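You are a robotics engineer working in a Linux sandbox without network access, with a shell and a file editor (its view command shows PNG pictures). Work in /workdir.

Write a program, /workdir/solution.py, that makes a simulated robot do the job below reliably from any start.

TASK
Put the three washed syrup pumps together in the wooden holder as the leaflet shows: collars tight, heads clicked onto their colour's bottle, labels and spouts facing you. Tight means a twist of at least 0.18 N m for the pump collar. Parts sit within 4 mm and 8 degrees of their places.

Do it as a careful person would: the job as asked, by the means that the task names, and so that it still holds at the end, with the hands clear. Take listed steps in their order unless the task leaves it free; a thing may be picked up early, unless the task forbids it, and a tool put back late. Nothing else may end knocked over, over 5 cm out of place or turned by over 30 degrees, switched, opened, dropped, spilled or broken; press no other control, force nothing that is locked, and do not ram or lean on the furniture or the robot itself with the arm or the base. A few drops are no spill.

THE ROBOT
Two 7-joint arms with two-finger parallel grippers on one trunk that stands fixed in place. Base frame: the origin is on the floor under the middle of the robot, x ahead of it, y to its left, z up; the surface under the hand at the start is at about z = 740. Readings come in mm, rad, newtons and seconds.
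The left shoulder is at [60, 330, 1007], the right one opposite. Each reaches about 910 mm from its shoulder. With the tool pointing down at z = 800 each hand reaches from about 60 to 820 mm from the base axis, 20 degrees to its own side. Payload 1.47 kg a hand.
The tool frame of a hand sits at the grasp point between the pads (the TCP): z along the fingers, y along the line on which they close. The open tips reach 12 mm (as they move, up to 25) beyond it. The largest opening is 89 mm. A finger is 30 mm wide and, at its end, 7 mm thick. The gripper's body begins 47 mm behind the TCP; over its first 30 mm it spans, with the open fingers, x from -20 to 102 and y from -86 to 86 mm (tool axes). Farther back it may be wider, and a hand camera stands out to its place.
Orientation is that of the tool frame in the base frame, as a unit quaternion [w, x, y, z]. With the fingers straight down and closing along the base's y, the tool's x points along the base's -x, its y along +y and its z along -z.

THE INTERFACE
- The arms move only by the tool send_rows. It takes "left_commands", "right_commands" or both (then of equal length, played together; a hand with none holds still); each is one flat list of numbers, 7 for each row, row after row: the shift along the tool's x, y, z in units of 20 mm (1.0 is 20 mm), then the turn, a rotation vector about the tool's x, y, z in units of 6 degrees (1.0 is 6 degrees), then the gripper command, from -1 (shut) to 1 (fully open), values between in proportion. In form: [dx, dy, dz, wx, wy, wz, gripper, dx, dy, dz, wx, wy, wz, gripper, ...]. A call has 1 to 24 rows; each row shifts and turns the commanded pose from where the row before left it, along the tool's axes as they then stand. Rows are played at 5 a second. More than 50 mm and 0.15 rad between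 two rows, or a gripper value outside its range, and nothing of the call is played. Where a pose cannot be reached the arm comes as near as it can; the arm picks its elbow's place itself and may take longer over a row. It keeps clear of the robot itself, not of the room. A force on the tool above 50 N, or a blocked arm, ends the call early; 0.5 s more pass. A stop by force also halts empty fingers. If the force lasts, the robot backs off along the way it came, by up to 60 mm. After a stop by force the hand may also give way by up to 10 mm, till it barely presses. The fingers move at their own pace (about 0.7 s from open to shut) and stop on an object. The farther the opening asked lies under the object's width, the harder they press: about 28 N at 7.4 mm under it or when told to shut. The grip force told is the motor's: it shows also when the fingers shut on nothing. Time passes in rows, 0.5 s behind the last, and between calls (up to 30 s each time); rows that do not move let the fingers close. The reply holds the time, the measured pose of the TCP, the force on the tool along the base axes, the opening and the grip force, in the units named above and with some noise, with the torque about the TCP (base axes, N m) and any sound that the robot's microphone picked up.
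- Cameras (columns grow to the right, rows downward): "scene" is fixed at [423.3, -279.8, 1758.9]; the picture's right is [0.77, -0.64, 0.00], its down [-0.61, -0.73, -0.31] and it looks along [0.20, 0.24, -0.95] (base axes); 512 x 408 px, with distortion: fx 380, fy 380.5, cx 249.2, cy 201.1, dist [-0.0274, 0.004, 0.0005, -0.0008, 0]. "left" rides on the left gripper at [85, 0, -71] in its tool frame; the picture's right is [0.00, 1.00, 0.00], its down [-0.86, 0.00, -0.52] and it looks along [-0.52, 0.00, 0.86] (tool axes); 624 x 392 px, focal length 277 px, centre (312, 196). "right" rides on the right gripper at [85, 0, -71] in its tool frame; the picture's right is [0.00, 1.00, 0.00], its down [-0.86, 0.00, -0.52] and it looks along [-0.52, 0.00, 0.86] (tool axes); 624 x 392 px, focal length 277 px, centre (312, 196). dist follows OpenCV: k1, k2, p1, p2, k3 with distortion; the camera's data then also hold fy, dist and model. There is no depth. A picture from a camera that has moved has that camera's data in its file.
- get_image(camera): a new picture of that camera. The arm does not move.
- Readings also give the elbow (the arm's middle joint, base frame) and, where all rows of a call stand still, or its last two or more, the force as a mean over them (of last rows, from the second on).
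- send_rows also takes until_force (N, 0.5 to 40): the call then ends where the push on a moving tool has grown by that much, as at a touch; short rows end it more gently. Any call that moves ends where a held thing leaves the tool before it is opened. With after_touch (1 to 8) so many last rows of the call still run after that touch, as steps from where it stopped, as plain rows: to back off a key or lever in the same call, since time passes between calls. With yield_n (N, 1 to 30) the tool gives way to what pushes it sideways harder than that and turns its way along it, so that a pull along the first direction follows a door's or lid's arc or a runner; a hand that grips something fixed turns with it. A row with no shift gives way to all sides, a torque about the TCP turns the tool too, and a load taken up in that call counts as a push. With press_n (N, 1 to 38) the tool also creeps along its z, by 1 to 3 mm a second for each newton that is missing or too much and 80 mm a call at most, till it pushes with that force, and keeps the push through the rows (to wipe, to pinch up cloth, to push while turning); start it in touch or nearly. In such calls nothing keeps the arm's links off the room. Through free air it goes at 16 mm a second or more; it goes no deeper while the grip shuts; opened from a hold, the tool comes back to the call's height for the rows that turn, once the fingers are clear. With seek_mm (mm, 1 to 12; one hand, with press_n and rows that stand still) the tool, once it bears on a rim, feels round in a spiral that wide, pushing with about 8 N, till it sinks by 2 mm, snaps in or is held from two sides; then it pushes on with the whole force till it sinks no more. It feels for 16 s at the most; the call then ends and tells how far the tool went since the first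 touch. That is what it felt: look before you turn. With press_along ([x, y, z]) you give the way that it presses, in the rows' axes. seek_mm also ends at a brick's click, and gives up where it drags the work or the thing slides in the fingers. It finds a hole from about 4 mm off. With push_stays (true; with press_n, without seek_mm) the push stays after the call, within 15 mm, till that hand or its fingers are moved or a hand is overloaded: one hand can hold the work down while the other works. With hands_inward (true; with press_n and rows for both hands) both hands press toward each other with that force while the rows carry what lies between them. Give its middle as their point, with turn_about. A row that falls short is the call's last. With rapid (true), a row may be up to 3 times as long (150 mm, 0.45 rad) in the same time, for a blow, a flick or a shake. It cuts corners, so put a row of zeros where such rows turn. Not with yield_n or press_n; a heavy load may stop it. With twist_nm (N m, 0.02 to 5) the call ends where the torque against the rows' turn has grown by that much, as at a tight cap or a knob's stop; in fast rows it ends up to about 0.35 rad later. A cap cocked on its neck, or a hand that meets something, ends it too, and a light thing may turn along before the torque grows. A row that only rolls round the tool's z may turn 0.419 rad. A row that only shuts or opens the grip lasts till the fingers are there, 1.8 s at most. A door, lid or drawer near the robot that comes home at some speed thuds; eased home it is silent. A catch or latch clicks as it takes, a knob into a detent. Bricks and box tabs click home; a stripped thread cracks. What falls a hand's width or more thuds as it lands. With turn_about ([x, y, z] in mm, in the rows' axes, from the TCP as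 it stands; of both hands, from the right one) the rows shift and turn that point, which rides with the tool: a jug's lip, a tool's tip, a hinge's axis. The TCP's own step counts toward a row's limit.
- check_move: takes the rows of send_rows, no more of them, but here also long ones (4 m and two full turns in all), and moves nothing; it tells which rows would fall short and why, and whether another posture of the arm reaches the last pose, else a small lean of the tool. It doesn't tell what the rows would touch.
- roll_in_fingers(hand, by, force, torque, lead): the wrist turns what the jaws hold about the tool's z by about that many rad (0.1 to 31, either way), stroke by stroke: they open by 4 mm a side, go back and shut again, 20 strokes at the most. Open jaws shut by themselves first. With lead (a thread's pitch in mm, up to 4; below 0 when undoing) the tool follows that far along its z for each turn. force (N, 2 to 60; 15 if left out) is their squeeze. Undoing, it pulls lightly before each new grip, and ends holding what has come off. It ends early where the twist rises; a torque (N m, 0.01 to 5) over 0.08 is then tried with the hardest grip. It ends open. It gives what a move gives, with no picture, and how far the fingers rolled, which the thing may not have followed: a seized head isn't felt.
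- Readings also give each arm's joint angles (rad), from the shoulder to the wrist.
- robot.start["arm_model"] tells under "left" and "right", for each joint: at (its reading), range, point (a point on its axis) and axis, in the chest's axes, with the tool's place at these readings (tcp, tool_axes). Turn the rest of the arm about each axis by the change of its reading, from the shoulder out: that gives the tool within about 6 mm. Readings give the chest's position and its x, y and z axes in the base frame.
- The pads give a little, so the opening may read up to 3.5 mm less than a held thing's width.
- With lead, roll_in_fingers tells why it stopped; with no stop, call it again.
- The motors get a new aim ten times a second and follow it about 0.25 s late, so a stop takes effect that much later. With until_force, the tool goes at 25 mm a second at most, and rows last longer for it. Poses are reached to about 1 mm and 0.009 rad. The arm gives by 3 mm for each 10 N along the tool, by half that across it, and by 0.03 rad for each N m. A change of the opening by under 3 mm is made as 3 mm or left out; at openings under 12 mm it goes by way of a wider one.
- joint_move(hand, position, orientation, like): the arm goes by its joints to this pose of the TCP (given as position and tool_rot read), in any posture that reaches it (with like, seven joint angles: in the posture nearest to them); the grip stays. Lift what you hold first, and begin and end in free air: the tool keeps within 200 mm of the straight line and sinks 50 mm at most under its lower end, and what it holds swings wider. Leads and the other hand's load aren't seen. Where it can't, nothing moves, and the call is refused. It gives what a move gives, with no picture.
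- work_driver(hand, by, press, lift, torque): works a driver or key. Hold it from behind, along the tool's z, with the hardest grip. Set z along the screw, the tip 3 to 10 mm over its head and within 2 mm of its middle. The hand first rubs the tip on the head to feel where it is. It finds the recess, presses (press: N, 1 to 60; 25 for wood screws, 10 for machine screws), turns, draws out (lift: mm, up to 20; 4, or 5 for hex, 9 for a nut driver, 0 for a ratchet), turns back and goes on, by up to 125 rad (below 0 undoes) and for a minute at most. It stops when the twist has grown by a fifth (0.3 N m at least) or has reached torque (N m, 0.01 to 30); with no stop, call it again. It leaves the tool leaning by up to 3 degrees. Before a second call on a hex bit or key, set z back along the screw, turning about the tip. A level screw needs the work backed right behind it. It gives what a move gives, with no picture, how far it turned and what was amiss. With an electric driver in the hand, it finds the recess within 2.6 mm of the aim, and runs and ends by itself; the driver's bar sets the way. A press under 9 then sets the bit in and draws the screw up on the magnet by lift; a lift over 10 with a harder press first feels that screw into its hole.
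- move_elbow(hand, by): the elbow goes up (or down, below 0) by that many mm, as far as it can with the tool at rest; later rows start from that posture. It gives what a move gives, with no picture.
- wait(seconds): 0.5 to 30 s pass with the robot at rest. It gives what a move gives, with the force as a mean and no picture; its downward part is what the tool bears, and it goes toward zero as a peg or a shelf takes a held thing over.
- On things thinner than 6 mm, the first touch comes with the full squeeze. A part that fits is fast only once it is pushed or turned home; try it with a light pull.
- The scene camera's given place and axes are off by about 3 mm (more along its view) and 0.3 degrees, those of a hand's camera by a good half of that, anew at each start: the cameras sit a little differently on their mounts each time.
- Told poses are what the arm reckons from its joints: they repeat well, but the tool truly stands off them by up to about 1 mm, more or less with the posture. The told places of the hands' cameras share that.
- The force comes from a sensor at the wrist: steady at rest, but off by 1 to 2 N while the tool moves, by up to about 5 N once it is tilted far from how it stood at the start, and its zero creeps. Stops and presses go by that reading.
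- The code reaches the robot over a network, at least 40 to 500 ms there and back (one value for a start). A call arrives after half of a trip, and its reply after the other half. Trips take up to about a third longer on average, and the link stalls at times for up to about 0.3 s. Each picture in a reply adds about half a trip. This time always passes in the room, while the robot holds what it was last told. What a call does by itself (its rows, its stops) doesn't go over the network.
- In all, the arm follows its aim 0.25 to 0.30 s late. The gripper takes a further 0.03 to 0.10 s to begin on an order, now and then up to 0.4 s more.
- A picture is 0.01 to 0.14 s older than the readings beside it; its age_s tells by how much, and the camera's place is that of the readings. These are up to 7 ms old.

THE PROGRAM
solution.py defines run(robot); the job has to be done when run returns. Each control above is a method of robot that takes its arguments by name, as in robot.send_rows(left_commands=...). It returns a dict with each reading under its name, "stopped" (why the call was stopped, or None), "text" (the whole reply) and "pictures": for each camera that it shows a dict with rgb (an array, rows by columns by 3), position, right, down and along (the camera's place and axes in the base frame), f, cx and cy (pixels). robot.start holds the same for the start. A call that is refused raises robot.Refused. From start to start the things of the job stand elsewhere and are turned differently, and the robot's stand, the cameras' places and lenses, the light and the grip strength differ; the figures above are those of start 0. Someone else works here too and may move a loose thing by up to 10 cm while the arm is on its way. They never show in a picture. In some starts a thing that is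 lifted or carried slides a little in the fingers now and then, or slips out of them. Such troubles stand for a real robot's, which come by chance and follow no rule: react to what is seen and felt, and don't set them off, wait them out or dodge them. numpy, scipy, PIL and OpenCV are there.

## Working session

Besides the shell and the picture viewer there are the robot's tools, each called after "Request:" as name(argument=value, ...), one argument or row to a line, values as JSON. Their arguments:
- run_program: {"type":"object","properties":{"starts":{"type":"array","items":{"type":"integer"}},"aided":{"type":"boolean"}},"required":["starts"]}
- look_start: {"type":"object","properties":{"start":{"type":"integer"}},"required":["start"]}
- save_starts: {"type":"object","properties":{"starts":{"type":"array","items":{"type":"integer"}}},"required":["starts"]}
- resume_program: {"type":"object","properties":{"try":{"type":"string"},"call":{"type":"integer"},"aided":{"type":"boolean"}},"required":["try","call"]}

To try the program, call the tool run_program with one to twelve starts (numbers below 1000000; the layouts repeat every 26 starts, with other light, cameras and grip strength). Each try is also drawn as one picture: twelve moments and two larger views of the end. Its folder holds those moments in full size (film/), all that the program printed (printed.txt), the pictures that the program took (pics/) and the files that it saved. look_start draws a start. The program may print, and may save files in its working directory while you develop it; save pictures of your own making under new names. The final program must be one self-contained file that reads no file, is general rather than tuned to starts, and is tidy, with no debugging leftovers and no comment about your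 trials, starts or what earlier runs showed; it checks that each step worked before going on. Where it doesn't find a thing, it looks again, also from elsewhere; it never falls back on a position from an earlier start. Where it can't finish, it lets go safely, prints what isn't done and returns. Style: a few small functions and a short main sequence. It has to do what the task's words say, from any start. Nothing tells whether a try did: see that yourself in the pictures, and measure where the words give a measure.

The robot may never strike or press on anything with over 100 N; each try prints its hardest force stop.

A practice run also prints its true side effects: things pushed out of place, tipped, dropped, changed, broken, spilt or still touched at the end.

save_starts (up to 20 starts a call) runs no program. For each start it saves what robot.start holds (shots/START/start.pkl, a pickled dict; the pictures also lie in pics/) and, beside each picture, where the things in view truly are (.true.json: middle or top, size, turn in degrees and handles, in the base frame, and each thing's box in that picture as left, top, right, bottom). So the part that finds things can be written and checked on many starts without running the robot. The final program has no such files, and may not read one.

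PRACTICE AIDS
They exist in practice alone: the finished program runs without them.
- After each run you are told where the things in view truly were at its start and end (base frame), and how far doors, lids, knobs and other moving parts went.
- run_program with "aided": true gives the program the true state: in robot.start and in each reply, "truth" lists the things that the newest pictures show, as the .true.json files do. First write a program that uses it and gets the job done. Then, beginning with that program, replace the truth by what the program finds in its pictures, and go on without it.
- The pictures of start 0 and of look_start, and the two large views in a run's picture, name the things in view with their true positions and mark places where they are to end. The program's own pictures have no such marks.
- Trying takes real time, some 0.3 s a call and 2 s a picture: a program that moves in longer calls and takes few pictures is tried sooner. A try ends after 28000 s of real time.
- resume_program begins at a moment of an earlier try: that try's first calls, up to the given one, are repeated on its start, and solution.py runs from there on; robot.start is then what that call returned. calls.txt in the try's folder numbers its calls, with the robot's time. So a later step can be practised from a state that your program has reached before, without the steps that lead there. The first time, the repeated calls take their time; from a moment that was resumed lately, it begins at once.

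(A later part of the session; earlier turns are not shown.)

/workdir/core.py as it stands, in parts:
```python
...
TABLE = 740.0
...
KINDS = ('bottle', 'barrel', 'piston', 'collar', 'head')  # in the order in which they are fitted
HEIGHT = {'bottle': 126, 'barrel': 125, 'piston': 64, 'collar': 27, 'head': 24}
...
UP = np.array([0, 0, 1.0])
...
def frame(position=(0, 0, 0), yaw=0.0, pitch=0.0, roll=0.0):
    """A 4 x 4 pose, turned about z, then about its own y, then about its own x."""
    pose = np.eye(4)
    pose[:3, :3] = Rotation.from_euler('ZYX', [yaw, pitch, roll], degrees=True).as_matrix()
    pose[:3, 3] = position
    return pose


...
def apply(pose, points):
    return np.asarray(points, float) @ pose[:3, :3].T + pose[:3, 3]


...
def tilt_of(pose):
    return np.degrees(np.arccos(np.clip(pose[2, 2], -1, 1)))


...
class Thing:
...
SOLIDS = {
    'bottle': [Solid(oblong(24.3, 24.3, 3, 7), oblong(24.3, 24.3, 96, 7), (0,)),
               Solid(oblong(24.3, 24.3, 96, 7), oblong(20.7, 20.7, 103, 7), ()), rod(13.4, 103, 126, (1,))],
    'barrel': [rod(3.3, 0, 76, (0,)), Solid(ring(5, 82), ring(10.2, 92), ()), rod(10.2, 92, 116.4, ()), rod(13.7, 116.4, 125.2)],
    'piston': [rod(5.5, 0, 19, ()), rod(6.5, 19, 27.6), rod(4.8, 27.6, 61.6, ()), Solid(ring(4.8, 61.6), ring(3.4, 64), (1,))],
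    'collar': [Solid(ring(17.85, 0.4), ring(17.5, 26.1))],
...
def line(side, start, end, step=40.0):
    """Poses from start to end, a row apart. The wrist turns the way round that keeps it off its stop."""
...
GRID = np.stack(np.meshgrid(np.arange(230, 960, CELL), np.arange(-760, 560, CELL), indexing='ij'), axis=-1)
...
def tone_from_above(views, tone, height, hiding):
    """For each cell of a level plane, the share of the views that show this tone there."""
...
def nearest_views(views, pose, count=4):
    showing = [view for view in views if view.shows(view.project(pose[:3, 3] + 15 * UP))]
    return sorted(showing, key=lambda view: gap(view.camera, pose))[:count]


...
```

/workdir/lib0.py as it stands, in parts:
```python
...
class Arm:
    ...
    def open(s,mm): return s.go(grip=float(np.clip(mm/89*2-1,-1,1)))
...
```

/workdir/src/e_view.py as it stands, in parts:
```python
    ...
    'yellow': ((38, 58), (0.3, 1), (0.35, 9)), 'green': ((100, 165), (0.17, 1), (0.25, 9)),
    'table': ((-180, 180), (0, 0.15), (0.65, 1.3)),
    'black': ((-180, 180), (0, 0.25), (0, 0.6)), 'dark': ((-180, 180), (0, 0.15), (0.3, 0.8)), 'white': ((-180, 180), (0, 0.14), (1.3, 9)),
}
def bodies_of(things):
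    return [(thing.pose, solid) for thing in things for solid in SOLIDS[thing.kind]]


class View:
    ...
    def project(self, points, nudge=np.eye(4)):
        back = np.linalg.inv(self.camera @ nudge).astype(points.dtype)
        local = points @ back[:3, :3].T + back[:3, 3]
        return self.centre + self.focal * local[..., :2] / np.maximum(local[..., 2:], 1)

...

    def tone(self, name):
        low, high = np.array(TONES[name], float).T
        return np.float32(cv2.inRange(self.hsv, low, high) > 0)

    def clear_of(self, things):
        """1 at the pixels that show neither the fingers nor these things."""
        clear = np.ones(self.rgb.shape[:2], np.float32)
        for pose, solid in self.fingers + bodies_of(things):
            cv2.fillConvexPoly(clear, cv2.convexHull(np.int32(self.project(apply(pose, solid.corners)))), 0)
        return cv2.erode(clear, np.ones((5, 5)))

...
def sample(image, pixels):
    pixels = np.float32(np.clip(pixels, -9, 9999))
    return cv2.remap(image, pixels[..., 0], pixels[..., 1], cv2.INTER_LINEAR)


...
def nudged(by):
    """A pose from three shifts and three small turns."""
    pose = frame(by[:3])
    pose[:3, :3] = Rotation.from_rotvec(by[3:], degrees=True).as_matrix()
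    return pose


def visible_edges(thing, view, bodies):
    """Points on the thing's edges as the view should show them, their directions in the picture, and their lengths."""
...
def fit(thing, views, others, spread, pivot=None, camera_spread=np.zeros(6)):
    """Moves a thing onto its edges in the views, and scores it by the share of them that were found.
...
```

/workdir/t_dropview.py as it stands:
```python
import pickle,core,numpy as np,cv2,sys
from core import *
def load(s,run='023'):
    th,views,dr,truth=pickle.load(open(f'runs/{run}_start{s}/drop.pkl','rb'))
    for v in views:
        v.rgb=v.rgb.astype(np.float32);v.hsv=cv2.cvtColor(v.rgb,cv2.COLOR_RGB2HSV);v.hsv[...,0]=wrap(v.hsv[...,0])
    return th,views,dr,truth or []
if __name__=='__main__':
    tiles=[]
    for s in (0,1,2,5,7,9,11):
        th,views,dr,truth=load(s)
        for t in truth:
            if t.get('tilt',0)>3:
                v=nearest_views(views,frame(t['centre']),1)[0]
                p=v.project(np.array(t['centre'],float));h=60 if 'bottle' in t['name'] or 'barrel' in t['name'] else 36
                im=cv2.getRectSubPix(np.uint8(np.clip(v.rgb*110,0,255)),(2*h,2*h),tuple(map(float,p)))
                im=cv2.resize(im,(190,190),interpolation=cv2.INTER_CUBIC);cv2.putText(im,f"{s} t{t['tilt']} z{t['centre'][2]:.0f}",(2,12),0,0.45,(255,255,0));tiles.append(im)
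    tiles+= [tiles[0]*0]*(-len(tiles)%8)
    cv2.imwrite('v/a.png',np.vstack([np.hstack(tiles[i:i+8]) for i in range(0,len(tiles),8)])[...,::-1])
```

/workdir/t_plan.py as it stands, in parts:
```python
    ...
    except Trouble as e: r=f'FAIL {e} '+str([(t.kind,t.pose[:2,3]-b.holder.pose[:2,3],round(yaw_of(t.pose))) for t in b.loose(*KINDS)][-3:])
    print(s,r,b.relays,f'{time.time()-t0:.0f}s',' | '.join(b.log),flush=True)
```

View /workdir/v/a.png

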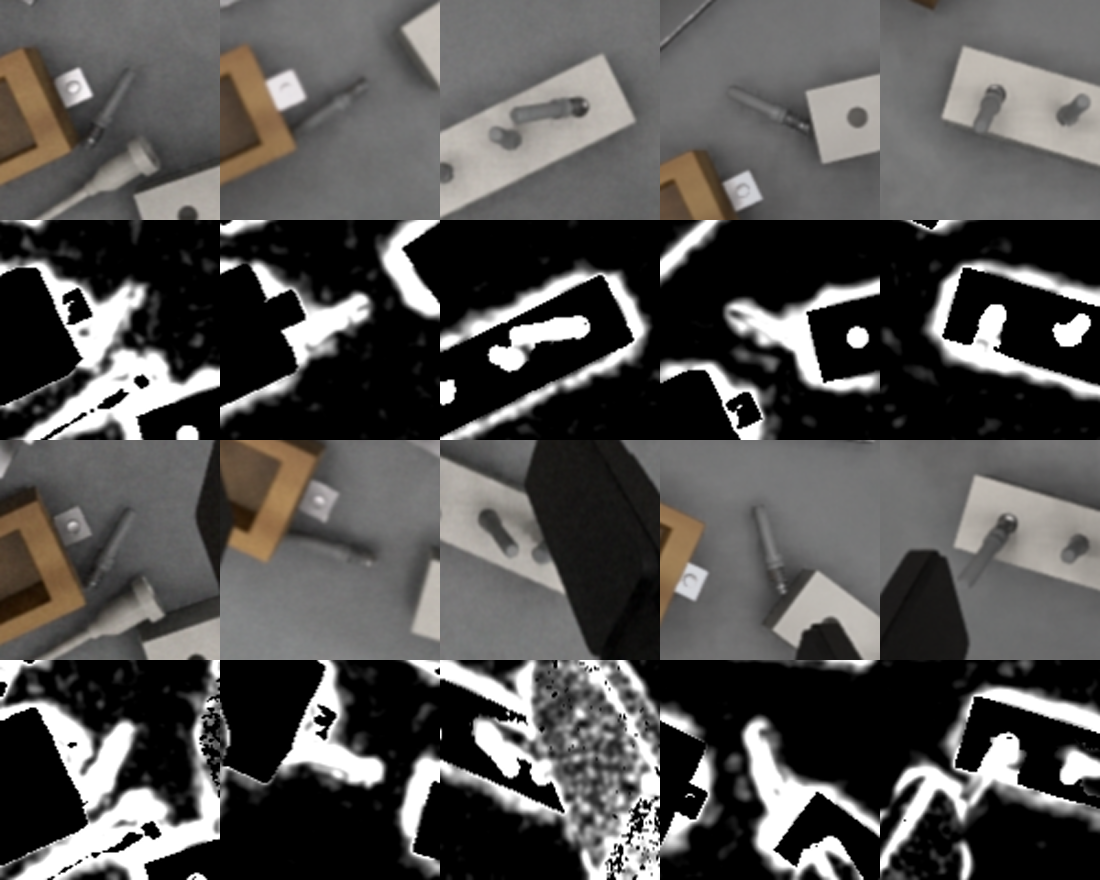

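```bash
cd /workdir; cp -r src src_v22; python - <<'EOF'
import re
p='src/e_view.py';s=open(p).read()
s=s.replace('''    def tone(self, name):
        low, high''','''    def tone(self, name):
        if name == 'shaded':
            return self.shading()
        low, high''')
s=s.replace('''    def clear_of(self, things):''','''    def shading(self):
        """Toward 1 where grey differs from the grey round it, as on a grey rod that lies on the table."""
        grey, value = cv2.erode(self.tone('grey'), np.ones((3, 3))), self.hsv[..., 2]
        around = cv2.GaussianBlur(value * grey, (0, 0), 5) / (cv2.GaussianBlur(grey, (0, 0), 5) + 1e-3)
        unlike = grey * np.minimum(np.abs(value / (around + 1e-3) - 1), 0.12)
        return np.clip(cv2.GaussianBlur(unlike, (0, 0), 1.5) / 0.05 - 0.3, 0, 1)

    def clear_of(self, things):''')
s=s.replace("""    'table': ((-180, 180), (0, 0.15), (0.65, 1.3)),
    'black': ((-180, 180), (0, 0.25), (0, 0.6)), 'dark': ((-180, 180), (0, 0.15), (0.3, 0.8)), 'white': ((-180, 180), (0, 0.14), (1.3, 9)),""",
"""    'table': ((-180, 180), (0, 0.15), (0.65, 1.3)), 'grey': ((-180, 180), (0, 0.2), (0.3, 1.4)),
    'black': ((-180, 180), (0, 0.25), (0, 0.6)), 'white': ((-180, 180), (0, 0.14), (1.3, 9)),""")
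open(p,'w').write(s)
open('src/f_findb.py','w').write('''

# ---------------------------------------------------------------- finding a part that lies anyhow

# For each kind: its tone, and what else shows that tone.
LIKENESS = {'bottle': ('brown', ()), 'barrel': ('white', ('stand', 'rack', 'board')), 'piston': ('shaded', ('barrel', 'collar')),
            'collar': ('black', ()), 'head': (None, ('bottle',))}
LYING_SPREAD = (3, 3, 3, 6, 6, 6)


def likeness(kind, colour, known):
    """A kind's tone, and the known things that could be mistaken for it."""
    tone, alike = LIKENESS[kind]
    return tone or colour, [thing for thing in known if thing.kind in (kind, 'leaflet', *alike)]


def toned_points(kind, colour, views, known, near):
    """Points in the room at which the views agree that they show the part's tone; those near a given one count more."""
    heights, (tone, hiding) = (6, 14, 25, 38, 52, 70, 140), likeness(kind, colour, known)
    shares = np.array([cv2.GaussianBlur(tone_from_above(views, tone, z, hiding) ** 2, (0, 0), 2) for z in heights])
    best = shares.max(axis=0) / (1 + np.sum((GRID - near[:2]) ** 2, axis=-1) / 400 ** 2)
    for _ in range(8):
        cell = np.unravel_index(np.argmax(best), best.shape)
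        if best[cell] > 0.08:
            yield np.array([*GRID[cell], TABLE + heights[np.argmax(shares[:, cell[0], cell[1]])]])
        best[np.linalg.norm(GRID - GRID[cell], axis=-1) < 40] = 0


def covering_poses(kind, point, views, masks, count=150):
    """Random walks from many poses near a point, each toward the pose whose body lies best on the masks."""
    dice = np.random.default_rng(0)
    ends = [solid.ends[:, dice.integers(solid.ends.shape[1], size=48 // len(SOLIDS[kind]))] * 0.85 + 0.15 * solid.ends.mean(axis=1)[:, None]
            for solid in SOLIDS[kind]]
    low, high = np.concatenate(ends, axis=1)
    body = low + dice.random((len(low), 1)) * (high - low) - middle_of(kind)
    turns, middles, covers = Rotation.random(count, dice).as_matrix(), np.tile(point, (count, 1)), np.zeros(count)
    for scale in np.geomspace(1, 0.04, 120):
        turn = Rotation.from_rotvec(dice.normal(0, 0.4 * scale, (count, 3))).as_matrix() @ turns
        middle = middles + dice.normal(0, 12 * scale, (count, 3))
        points = body @ turn.transpose(0, 2, 1)
        middle[:, 2] = np.maximum(middle[:, 2], TABLE + 1 - points[..., 2].min(axis=1))
        points = np.float32(points + middle[:, None])
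        cover = np.mean([sample(mask, view.project(points)) for view, mask in zip(views, masks)], axis=(0, 2))
        better = cover > covers
        turns[better], middles[better], covers[better] = turn[better], middle[better], cover[better]
    for k in np.argsort(-covers):
        yield frame(middles[k]) @ nudged((0, 0, 0, *Rotation.from_matrix(turns[k]).as_rotvec(degrees=True))) @ frame(-middle_of(kind)), covers[k]


def middle_of(kind):
    return UP * HEIGHT[kind] / 2


def unlike(kind, pose, other):
    marks = [(0, 0, 0), 2 * middle_of(kind)] + [(40, 0, 18)] * (kind == 'head')
    return np.linalg.norm(apply(pose, marks) - apply(other, marks), axis=1).max() > 10


def find_near(kind, colour, point, views, known, tries=4):
    """The best match in the views for a part that lies anyhow near a point."""
    (tone, hiding), masks, poses, found = likeness(kind, colour, known), [], [], []
    for view in views:
        mask = np.where(view.clear_of(hiding), view.tone(tone), np.float32(0.3))
        masks.append(0.7 * cv2.GaussianBlur(mask, (0, 0), 1) + 0.3 * cv2.GaussianBlur(mask, (0, 0), 8))
    for pose, cover in covering_poses(kind, point, views, masks):
        for pose in (pose, pose @ frame(2 * middle_of(kind), roll=180)):
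            if len(poses) < 2 * tries and all(unlike(kind, pose, other) for other in poses):
                poses.append(pose)
                thing = Thing(kind, pose, colour)
                for _ in range(2):
                    fit(thing, views, known, LYING_SPREAD)
                found.append((thing.score + cover, thing))
    return max(found, key=lambda pair: pair[0])
''')
EOF
cat build.sh; ./build.sh; cat > t_fallen.py <<'EOF'
from t_dropview import *
import time
def overlay(v,t,h,known):
    p=v.project(apply(t.pose,middle_of(t.kind)));k=190/(2*h)
    im=cv2.resize(cv2.getRectSubPix(np.uint8(np.clip(v.rgb*110,0,255)),(2*h,2*h),tuple(map(float,p))),(190,190),interpolation=cv2.INTER_CUBIC)
    pts,_,_=visible_edges(t,v,bodies_of(known))
    for q in (v.project(pts)-p)*k+94.5: cv2.circle(im,(int(round(q[0])),int(round(q[1]))),1,(0,255,255),-1)
    return im
if __name__=='__main__':
  tiles=[]
  for s in map(int,sys.argv[2:]):
    th,views,dr,truth=load(s);views=views[:12]
    for t in truth:
        kind=[k for k in KINDS if t['name'].endswith(k)]
        if t.get('tilt',0)>3 and kind and (sys.argv[1]=='all' or kind[0] in sys.argv[1]):
            kind=kind[0];colour=t['name'].split()[0] if kind=='head' else None;t0=time.time();c=np.array(t['centre'])
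            res=[]
            for pt in toned_points(kind,colour,views,th,c+(80,80,0)):
                sc,x=find_near(kind,colour,pt,nearest_views(views,frame(pt),5),th);res.append((sc,x,np.linalg.norm(apply(x.pose,middle_of(kind)+(18*(kind=='head'),0,0))-c)))
            sc,x,d=max(res,key=lambda r:r[0])
            print(s,kind,'tilt',t['tilt'],'->',f'{tilt_of(x.pose):.0f} miss {d:.1f} edge {x.score:.2f} |',' '.join(f'{r[0]:.2f}{"*"*int(r[2]<15)}' for r in res),f'{time.time()-t0:.0f}s')
            im=overlay(nearest_views(views,x.pose,1)[0],x,60 if kind in('bottle','barrel') else 36,th);cv2.putText(im,f"{s} t{t['tilt']} {tilt_of(x.pose):.0f} d{d:.0f}",(2,12),0,0.45,(255,255,0));tiles.append(im)
  tiles+= [tiles[0]*0]*(-len(tiles)%8)
  cv2.imwrite(f'v/f{sys.argv[2]}.png',np.vstack([np.hstack(tiles[i:i+8]) for i in range(0,len(tiles),8)])[...,::-1])
EOF
export OMP_NUM_THREADS=1 OPENBLAS_NUM_THREADS=1; (python t_fallen.py all 0 1 2 5 > v/o0.txt 2>&1 & python t_fallen.py all 7 9 11 > v/o7.txt 2>&1; wait); cat v/o0.txt v/o7.txt
```

```text
#!/bin/bash
cd /workdir; cat src/*.py > core.py
0 piston tilt 93 -> 95 miss 3.7 edge 0.60 | 1.34* 1.36 1.14 1.35 1.28 1.36* 1.29 1.42* 14s
0 bottle tilt 90 -> 90 miss 1.0 edge 0.85 | 1.72* 1.57* 1.51 1.77* 1.20 1.08 1.19 1.01 15s
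0 barrel tilt 85 -> 85 miss 1.6 edge 0.75 | 1.29* 1.29* 0.96* 0.51 0.82 1.18 0.86 1.09 13s
Traceback (most recent call last):
  File "/workdir/t_fallen.py", line 19, in <module>
    sc,x=find_near(kind,colour,pt,nearest_views(views,frame(pt),5),th);res.append((sc,x,np.linalg.norm(apply(x.pose,middle_of(kind)+(18*(kind=='head'),0,0))-c)))
         ~~~~~~~~~^^^^^^^^^^^^^^^^^^^^^^^^^^^^^^^^^^^^^^^^^^^^^^^^^^^^
  File "/workdir/core.py", line 840, in find_near
    for pose, cover in covering_poses(kind, point, views, masks):
                       ~~~~~~~~~~~~~~^^^^^^^^^^^^^^^^^^^^^^^^^^^
  File "/workdir/core.py", line 818, in covering_poses
    cover = np.mean([sample(mask, view.project(points)) for view, mask in zip(views, masks)], axis=(0, 2))
numpy.exceptions.AxisError: axis 2 is out of bounds for array of dimension 1
7 bottle tilt 90 -> 89 miss 1.7 edge 0.80 | 1.34* 1.62* 1.75* 1.62* 1.74* 1.29 1.39* 1.40* 17s
7 piston tilt 93 -> 90 miss 1.4 edge 0.69 | 1.52* 1.08 1.08 1.00 1.12 1.01 1.18 1.49* 13s
7 head tilt 180 -> 179 miss 0.7 edge 0.82 | 1.43* 1.42* 0.80 1.05 7s
7 head tilt 90 -> 89 miss 24.7 edge 0.72 | 1.40 0.41 1.13 0.96 1.41 8s
9 piston tilt 34 -> 159 miss 269.3 edge 0.63 | 1.21 1.09 1.29 1.16 1.18 0.89 1.08 1.02 10s
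Traceback (most recent call last):
  File "/workdir/t_fallen.py", line 19, in <module>
    sc,x=find_near(kind,colour,pt,nearest_views(views,frame(pt),5),th);res.append((sc,x,np.linalg.norm(apply(x.pose,middle_of(kind)+(18*(kind=='head'),0,0))-c)))
         ~~~~~~~~~^^^^^^^^^^^^^^^^^^^^^^^^^^^^^^^^^^^^^^^^^^^^^^^^^^^^
  File "/workdir/core.py", line 840, in find_near
    for pose, cover in covering_poses(kind, point, views, masks):
                       ~~~~~~~~~~~~~~^^^^^^^^^^^^^^^^^^^^^^^^^^^
  File "/workdir/core.py", line 818, in covering_poses
    cover = np.mean([sample(mask, view.project(points)) for view, mask in zip(views, masks)], axis=(0, 2))
numpy.exceptions.AxisError: axis 2 is out of bounds for array of dimension 1
```

```bash
cd /workdir; sed -i 's/                sc,x=find_near/                if len(nearest_views(views,frame(pt),5))<2: continue\n                sc,x=find_near/' t_fallen.py; export OMP_NUM_THREADS=1 OPENBLAS_NUM_THREADS=1; (python t_fallen.py all 0 1 2 5 > v/o0.txt 2>&1 & python t_fallen.py all 7 9 11 > v/o7.txt 2>&1; wait); cat v/o0.txt v/o7.txt; python -c "
import cv2,numpy as np
cv2.imwrite('v/a.png',np.vstack([cv2.imread('v/f0.png'),cv2.imread('v/f7.png')]))"
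```

```text
0 piston tilt 93 -> 95 miss 3.7 edge 0.60 | 1.34* 1.36 1.14 1.35 1.28 1.36* 1.29 1.42* 14s
0 bottle tilt 90 -> 90 miss 1.0 edge 0.85 | 1.72* 1.57* 1.51 1.77* 1.20 1.08 1.19 1.01 15s
0 barrel tilt 85 -> 85 miss 1.6 edge 0.75 | 1.29* 1.29* 0.96* 0.51 0.82 0.86 1.09 13s
0 collar tilt 180 -> 179 miss 1.7 edge 0.76 | 1.45* 3s
0 head tilt 67 -> 68 miss 10.2 edge 0.75 | 1.37* 1.20 0.98 5s
0 head tilt 90 -> 91 miss 1.4 edge 0.90 | 1.71* 1.69* 0.66 0.54 0.73 0.69 0.83 12s
1 bottle tilt 90 -> 90 miss 2.7 edge 0.77 | 1.29 1.50* 1.21 1.52* 1.25 1.42* 1.29* 1.42* 14s
1 collar tilt 90 -> 88 miss 2.4 edge 0.78 | 1.64* 0.97 5s
1 head tilt 180 -> 179 miss 1.7 edge 0.79 | 1.44* 1.45* 0.30 0.92 7s
1 head tilt 180 -> 179 miss 2.9 edge 0.76 | 1.49* 1.25* 0.94 7s
2 piston tilt 93 -> 63 miss 6.8 edge 0.50 | 1.22* 1.13 1.13 1.05 1.02 1.03 1.13 1.06 14s
2 bottle tilt 90 -> 90 miss 0.7 edge 0.78 | 1.55* 1.46* 0.90 1.42* 1.46* 1.48* 0.92 1.47* 19s
2 head tilt 67 -> 69 miss 0.9 edge 0.84 | 1.64* 1.64* 0.98 1.07 1.06 1.11 0.98 12s
5 bottle tilt 71 -> 71 miss 2.7 edge 0.77 | 1.31* 1.65* 1.29* 1.68* 1.30* 1.70* 1.20 1.16 15s
5 piston tilt 38 -> 105 miss 341.6 edge 0.59 | 1.13 1.11 1.08 0.94 1.28 1.25 1.13 1.09 11s
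5 collar tilt 90 -> 88 miss 1.4 edge 0.82 | 1.66* 0.66 0.92 0.78 0.76 0.76 0.60 9s
5 head tilt 180 -> 178 miss 1.5 edge 0.77 | 1.47* 1.34* 0.64 1.45* 7s
5 head tilt 90 -> 91 miss 1.1 edge 0.77 | 1.52* 1.52* 0.84 0.78 7s
7 bottle tilt 90 -> 89 miss 1.7 edge 0.80 | 1.34* 1.62* 1.75* 1.62* 1.74* 1.29 1.39* 1.40* 16s
7 piston tilt 93 -> 90 miss 1.4 edge 0.69 | 1.52* 1.08 1.08 1.00 1.12 1.01 1.18 1.49* 13s
7 head tilt 180 -> 179 miss 0.7 edge 0.82 | 1.43* 1.42* 0.80 1.05 7s
7 head tilt 90 -> 89 miss 24.7 edge 0.72 | 1.40 0.41 1.13 0.96 1.41 8s
9 piston tilt 34 -> 159 miss 269.3 edge 0.63 | 1.21 1.09 1.29 1.16 1.18 0.89 1.08 1.02 12s
9 barrel tilt 89 -> 90 miss 0.5 edge 0.85 | 1.44* 0.49 1.02 1.44* 9s
9 head tilt 90 -> 92 miss 1.7 edge 0.87 | 1.48* 1.51* 1.29* 1.04 7s
9 collar tilt 180 -> 179 miss 1.8 edge 0.83 | 1.50* 1.42 1.57* 5s
9 head tilt 90 -> 92 miss 2.6 edge 0.80 | 1.35* 1.01 1.41* 0.86 0.96 1.18 8s
11 bottle tilt 90 -> 90 miss 2.4 edge 0.76 | 1.19 1.56* 1.63* 1.37* 1.62* 1.41* 1.22 1.29 15s
11 barrel tilt 88 -> 90 miss 1.9 edge 0.85 | 1.42* 0.62 1.41* 0.57 0.91 1.04 0.88 14s
11 collar tilt 90 -> 90 miss 0.6 edge 0.85 | 1.69* 0.94 1.27 4s
11 head tilt 90 -> 92 miss 1.3 edge 0.88 | 1.52* 1.21* 0.73 6s
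```

View /workdir/v/a.png

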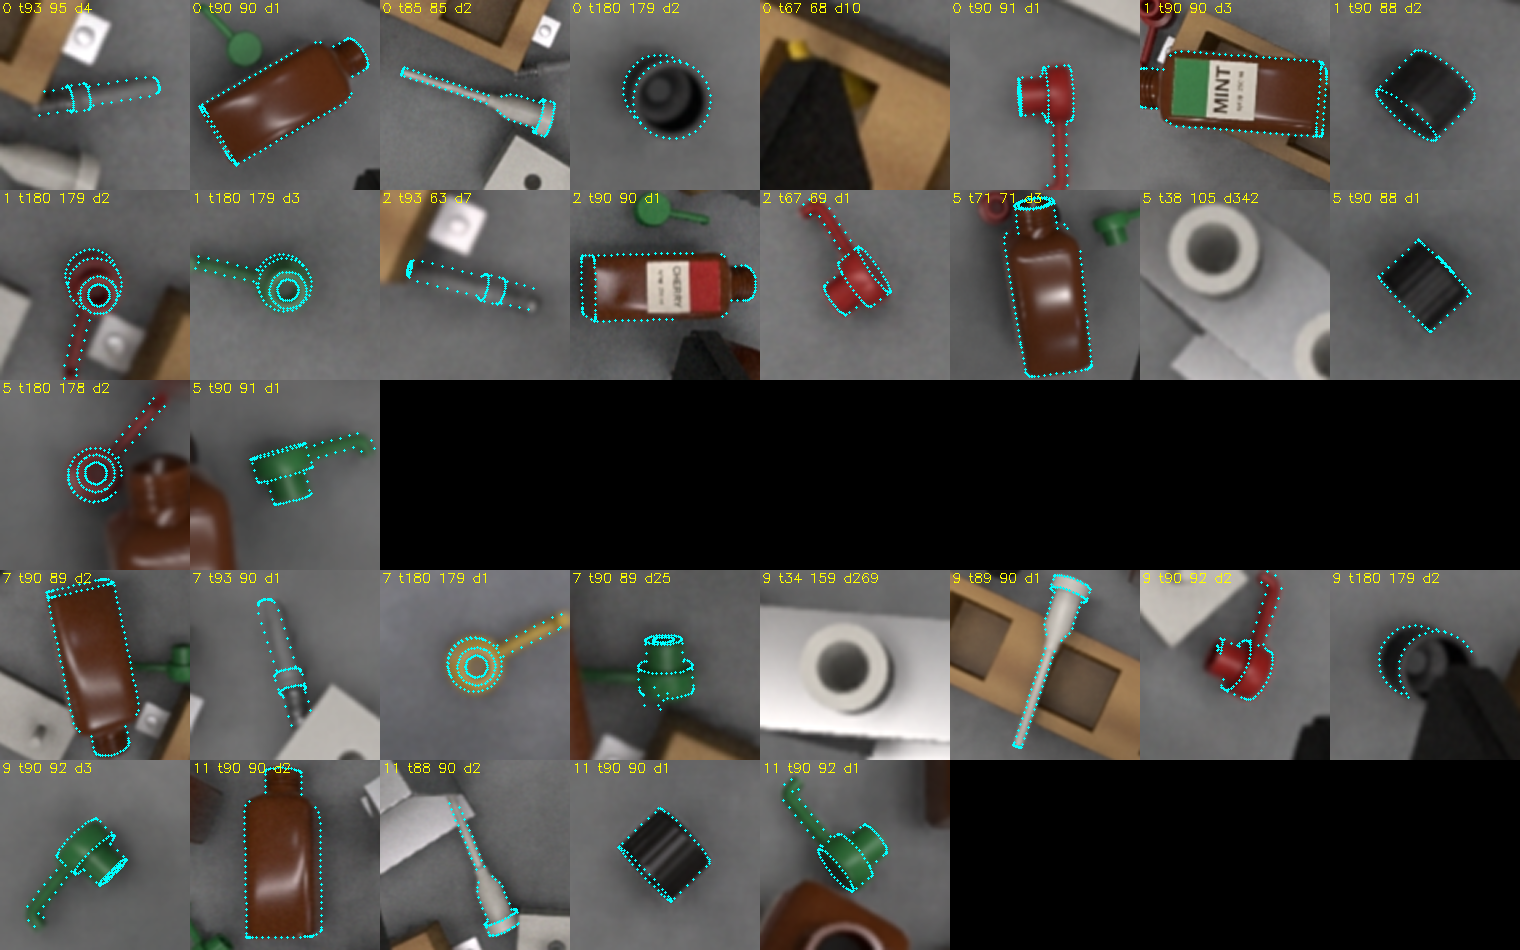

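```bash
cd /workdir; grep -v '^\S* \S*  *! None *$' runs/022_start314/log.txt | awk '/mount head:green/{f=1} f' | head -36 | cut -c1-160; echo; grep -h 'inspect head 0' runs/022_start3{12,13,14,15,17,19,21,22}/log.txt | sed 's/.*inspect head//' | awk '{printf "%s | ", $0; if (NR%1==0) print ""}' | sed 's/top \[[^]]* \([0-9.]*\)\]/z\1/' | cut -c1-80; grep -h 'rose to\|rolled' runs/022_start321/log.txt | cut -c1-250 | head -3
```

```text
[414 906s] mount head:green@[778.2  34.6 740.3]
[414 906s] relay head:green@[778.2  34.6 740.3] [ 551.4 -289.7  901. ]
[414 906s] take head:green@[778.2  34.6 740.3] grip(left,w26,o46,c40)
[417 915s]   fit#93 take head 0.84 top [776.5  33.6 764.5] d [-1.5 -0.5  0.3] r [0.1 0.3 2.8] tilt 1.5 yaw -74
[419 917s]   fit#94 take head 0.89 top [777.1  34.2 762.7] d [ 0.6  0.6 -1.8] r [-2.6 -1.5 -1.1] tilt 1.9 yaw -75
[419 917s]   fit#95 take head 0.89 top [776.9  34.2 762. ] d [-0.2  0.1 -0.7] r [-1.1  0.3  0.3] tilt 2.5 yaw -74
[421 920s]   feel [774.3  37.3 769.4] err [-0.   0.2  0.1] F [0.3 0.3 0.5] op 45.5 [-48.  32.  -0.]
[422 922s]   open 0 -> 27.5 [775.   37.3 770. ] F [0.7 0.6 0.6]
[423 923s] set_down left [405.   50.3 740. ]
[425 927s]   fit#96 see_held head 0.77 top [405.6  50.4 968.7] d [0.9 0.3 1.2] r [-0.   0.1  0.8] tilt 0.1 yaw -64
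[429 939s]    ! touch 
[429 939s]   feel [401.6  52.7 766.9] err [-0.3  1.1  3.2] F [0.5 0.4 0.8] op 27.5 [-40.  30.   0.]
[430 940s]   open 46 -> 46.4 [401.3  53.8 770. ] F [0.6 0.4 0.6]
[430 940s] take head:green@[404.6  51.5 740. ] grip(right,w26,o46,c2)
[433 950s]   fit#97 take head 0.91 top [404.4  52.4 764.3] d [-0.2  1.   0.3] r [0.3 0.5 0.3] tilt 0.8 yaw -65
[435 952s]   fit#98 take head 0.78 top [404.4  53.1 763.5] d [-0.   0.7 -0.7] r [-0.8 -1.  -0.7] tilt 0.5 yaw -66
[435 952s]   fit#99 take head 0.81 top [404.6  52.3 762.9] d [ 0.2 -0.7 -0.6] r [ 1.3 -0.1  0.2] tilt 1.0 yaw -66
[438 956s]   feel [404.6  52.3 767.8] err [ 0.6 -0.5 -0.5] F [-0.5 -0.2  0. ] op 45.5 [114.   1.  -1.]
[439 958s]   open 0 -> 27.5 [405.   51.5 767.4] F [-0.4  0.   0. ]
[440 959s] insert green
[442 964s]   fit#100 see_held head 0.73 top [ 517.3 -289.2  968.5] d [0.3 0.3 0.9] r [ 0.1 -2.5 -0.3] tilt 2.6 yaw 180
[442 964s]   fit#101 insert collar 0.82 top [ 551.8 -289.5  881.7] d [ 0.1 -0.3  0.2] r [0.  0.4 0. ] tilt 1.2 yaw -40
[448 971s]   feel [ 550.8 -289.8  936.7] err [0.4 0.1 0.3] F [-0.4 -0.1  0.9] op 27.3 [ 0. -3.  0.]
[449 972s]   feel [ 550.8 -289.8  936.7] err [0.3 0.3 0.1] F [-0.6  0.   2.1] op 27.3 [-0. -2. -1.]
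[449 972s] click_on
[450 972s]   press [ 550.7 -289.4  936.1] F [-0.5 -0.1  3.7]
[451 973s]   press [ 551.2 -289.8  935.4] F [-0.9  0.2  6.1]
[452 974s]   press [ 551.1 -289.1  934.9] F [-0.9 -0.2  8. ]
[453 975s]   press [ 551.4 -289.1  933.8] F [-1.2  0.  10.2]
[454 976s]   press [ 551.5 -289.2  933.6] F [-1.7  0.  11.8]
[455 976s]   press [ 552.6 -289.3  933. ] F [-2.2 -0.1 14.8]
[456 977s]   press [ 552.9 -289.1  932.6] F [-2.9 -0.6 17.6]
[457 978s]   press [ 552.9 -289.3  932. ] F [-3.5 -0.4 19.1]
[458 979s]   press [ 553.7 -289.1  931.7] F [-4.5 -0.1 22.8]
[459 980s]    ! None heard: snap
[459 980s]   press [ 553.3 -289.2  927.5] F [-3.1 -0.3 19.1]

 0.68 z926.4 d [0.1 0.1 1.4] r [ 0.1  0.1 -0.6] tilt 0.1 yaw 179 | 
 0.84 z926.7 d [-0.   0.3  1.7] r [-0.3  1.2 -0.2] tilt 1.2 yaw -180 | 
 0.78 z925.7 d [-0.3  0.4  0.7] r [-0.  -0.6  0.3] tilt 0.6 yaw -180 | 
 0.69 z926.6 d [-0.1  0.1  1.6] r [-0.  -0.1  1.5] tilt 0.1 yaw -178 | 
 0.72 z927.1 d [0.3 0.1 2.1] r [-0.3 -0.1  1.7] tilt 0.3 yaw -178 | 
 0.64 z928.6 d [-1.1  0.3  3.6] r [-0.2  0.   0. ] tilt 0.2 yaw -180 | 
 0.69 z926.5 d [0.7 0.4 1.5] r [-0.1 -0.  -0.5] tilt 0.1 yaw 179 | 
 0.70 z927.8 d [-1.7  0.5  2.8] r [-0.2 -0.   0.3] tilt 0.2 yaw -180 | 
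 0.64 z927.9 d [-1.1  0.1  2.9] r [-0.1 -0.  -9.9] tilt 0.1 yaw 170 | 
 0.72 z925.5 d [1.3 0.2 0.5] r [-0.1  0.4  4.7] tilt 0.4 yaw -175 | 
 0.77 z923.9 d [-0.7 -0.3 -1.1] r [-0.2 -1.1 -1.4] tilt 1.1 yaw 178 | 
 0.73 z925.4 d [0.7 0.3 0.4] r [ 0.1 -0.1  1.3] tilt 0.2 yaw -179 | 
 0.71 z925.8 d [0.2 0.4 0.8] r [-0.1  0.4  0.8] tilt 0.4 yaw -179 | 
 0.72 z924.1 d [-0.  -0.2 -0.9] r [ 0.  -0.2  0.4] tilt 0.2 yaw -179 | 
 0.69 z928.1 d [-1.3  0.7  3.1] r [-0.1  0.2 -0.5] tilt 0.2 yaw 180 | 
 0.74 z d [ 0.2 -0.   1. ] r [0.1 0.  1.4] tilt 0.1 yaw -179 | 
 0.64 z925.3 d [-0.1  0.2  0.3] r [ 0.  -0.1 -0.1] tilt 0.1 yaw -180 | 
 0.77 z926.8 d [ 0.1 -0.3  1.8] r [0.  0.3 0.5] tilt 0.3 yaw -179 | 
 0.70 z926. d [0.9 0.6 1. ] r [-0.1  0.  -0.6] tilt 0.1 yaw 179 | 
 0.80 z925.4 d [1.4 1.1 0.4] r [-0.1  0.8  0.2] tilt 0.8 yaw -180 | 
 0.71 z927.6 d [-1.6  0.7  2.6] r [-0.1  0.1  2. ] tilt 0.2 yaw -178 | 
 0.63 z926.6 d [0.3 0.2 1.6] r [0.  0.2 0.6] tilt 0.2 yaw -179 | 
 0.73 z925.6 d [0.3 0.7 0.6] r [-0.   0.   1.1] tilt 0.0 yaw -178 | 
 0.70 z925.9 d [-2.7  0.   0.9] r [-0.2 -0.3  0.2] tilt 0.3 yaw -180 | 
[311 652s]    ! the twist at the wrist rose to the torque asked for fingers rolled: 18.117 | strokes: 8
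[354 810s]    ! the twist at the wrist rose to the torque asked for fingers rolled: 18.117 | strokes: 8
[397 950s]    ! None fingers rolled: 18.5 | strokes: 7
```

```bash
cd /workdir; cat > t_top.py <<'EOF'
from t_dropview import *
th,views,dr,truth=load(1)
h=[t for t in th if t.kind=='holder'][0]
g=np.stack(np.meshgrid(np.arange(-40,40,.25),np.arange(110,190,.25),indexing='ij'),-1)
out=[]
for sg in (1,-1):
  for z in (2,6):
    P=apply(h.pose,np.dstack([g*[1,sg],np.full(g.shape[:2],z)]).reshape(-1,3)).reshape(*g.shape[:2],3)
    vs=nearest_views(views,frame(P[160,160]),6)
    im=np.median([sample(v.rgb,v.project(P)) for v in vs],axis=0);im=np.uint8(np.clip(im*110,0,255)).copy()
    for k in range(0,320,40): cv2.line(im,(k,0),(k,8),(255,255,0));cv2.line(im,(0,k),(8,k),(255,255,0))
    out.append(im)
# collar bore
c=[t for t in load(9)[3] if t['name']=='pump collar' and t['tilt']==180][0];views=load(9)[1]
P=np.dstack([(g-[0,150])*0.5+c['centre'][:2],np.full(g.shape[:2],767)])
im=np.median([sample(v.rgb,v.project(P)) for v in nearest_views(views,frame(c['centre']),3)],axis=0);out.append(np.uint8(np.clip(im*250,0,255)))
cv2.imwrite('v/a.png',np.hstack(out)[...,::-1])
EOF
python t_top.py
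```

```text
(no output)
```

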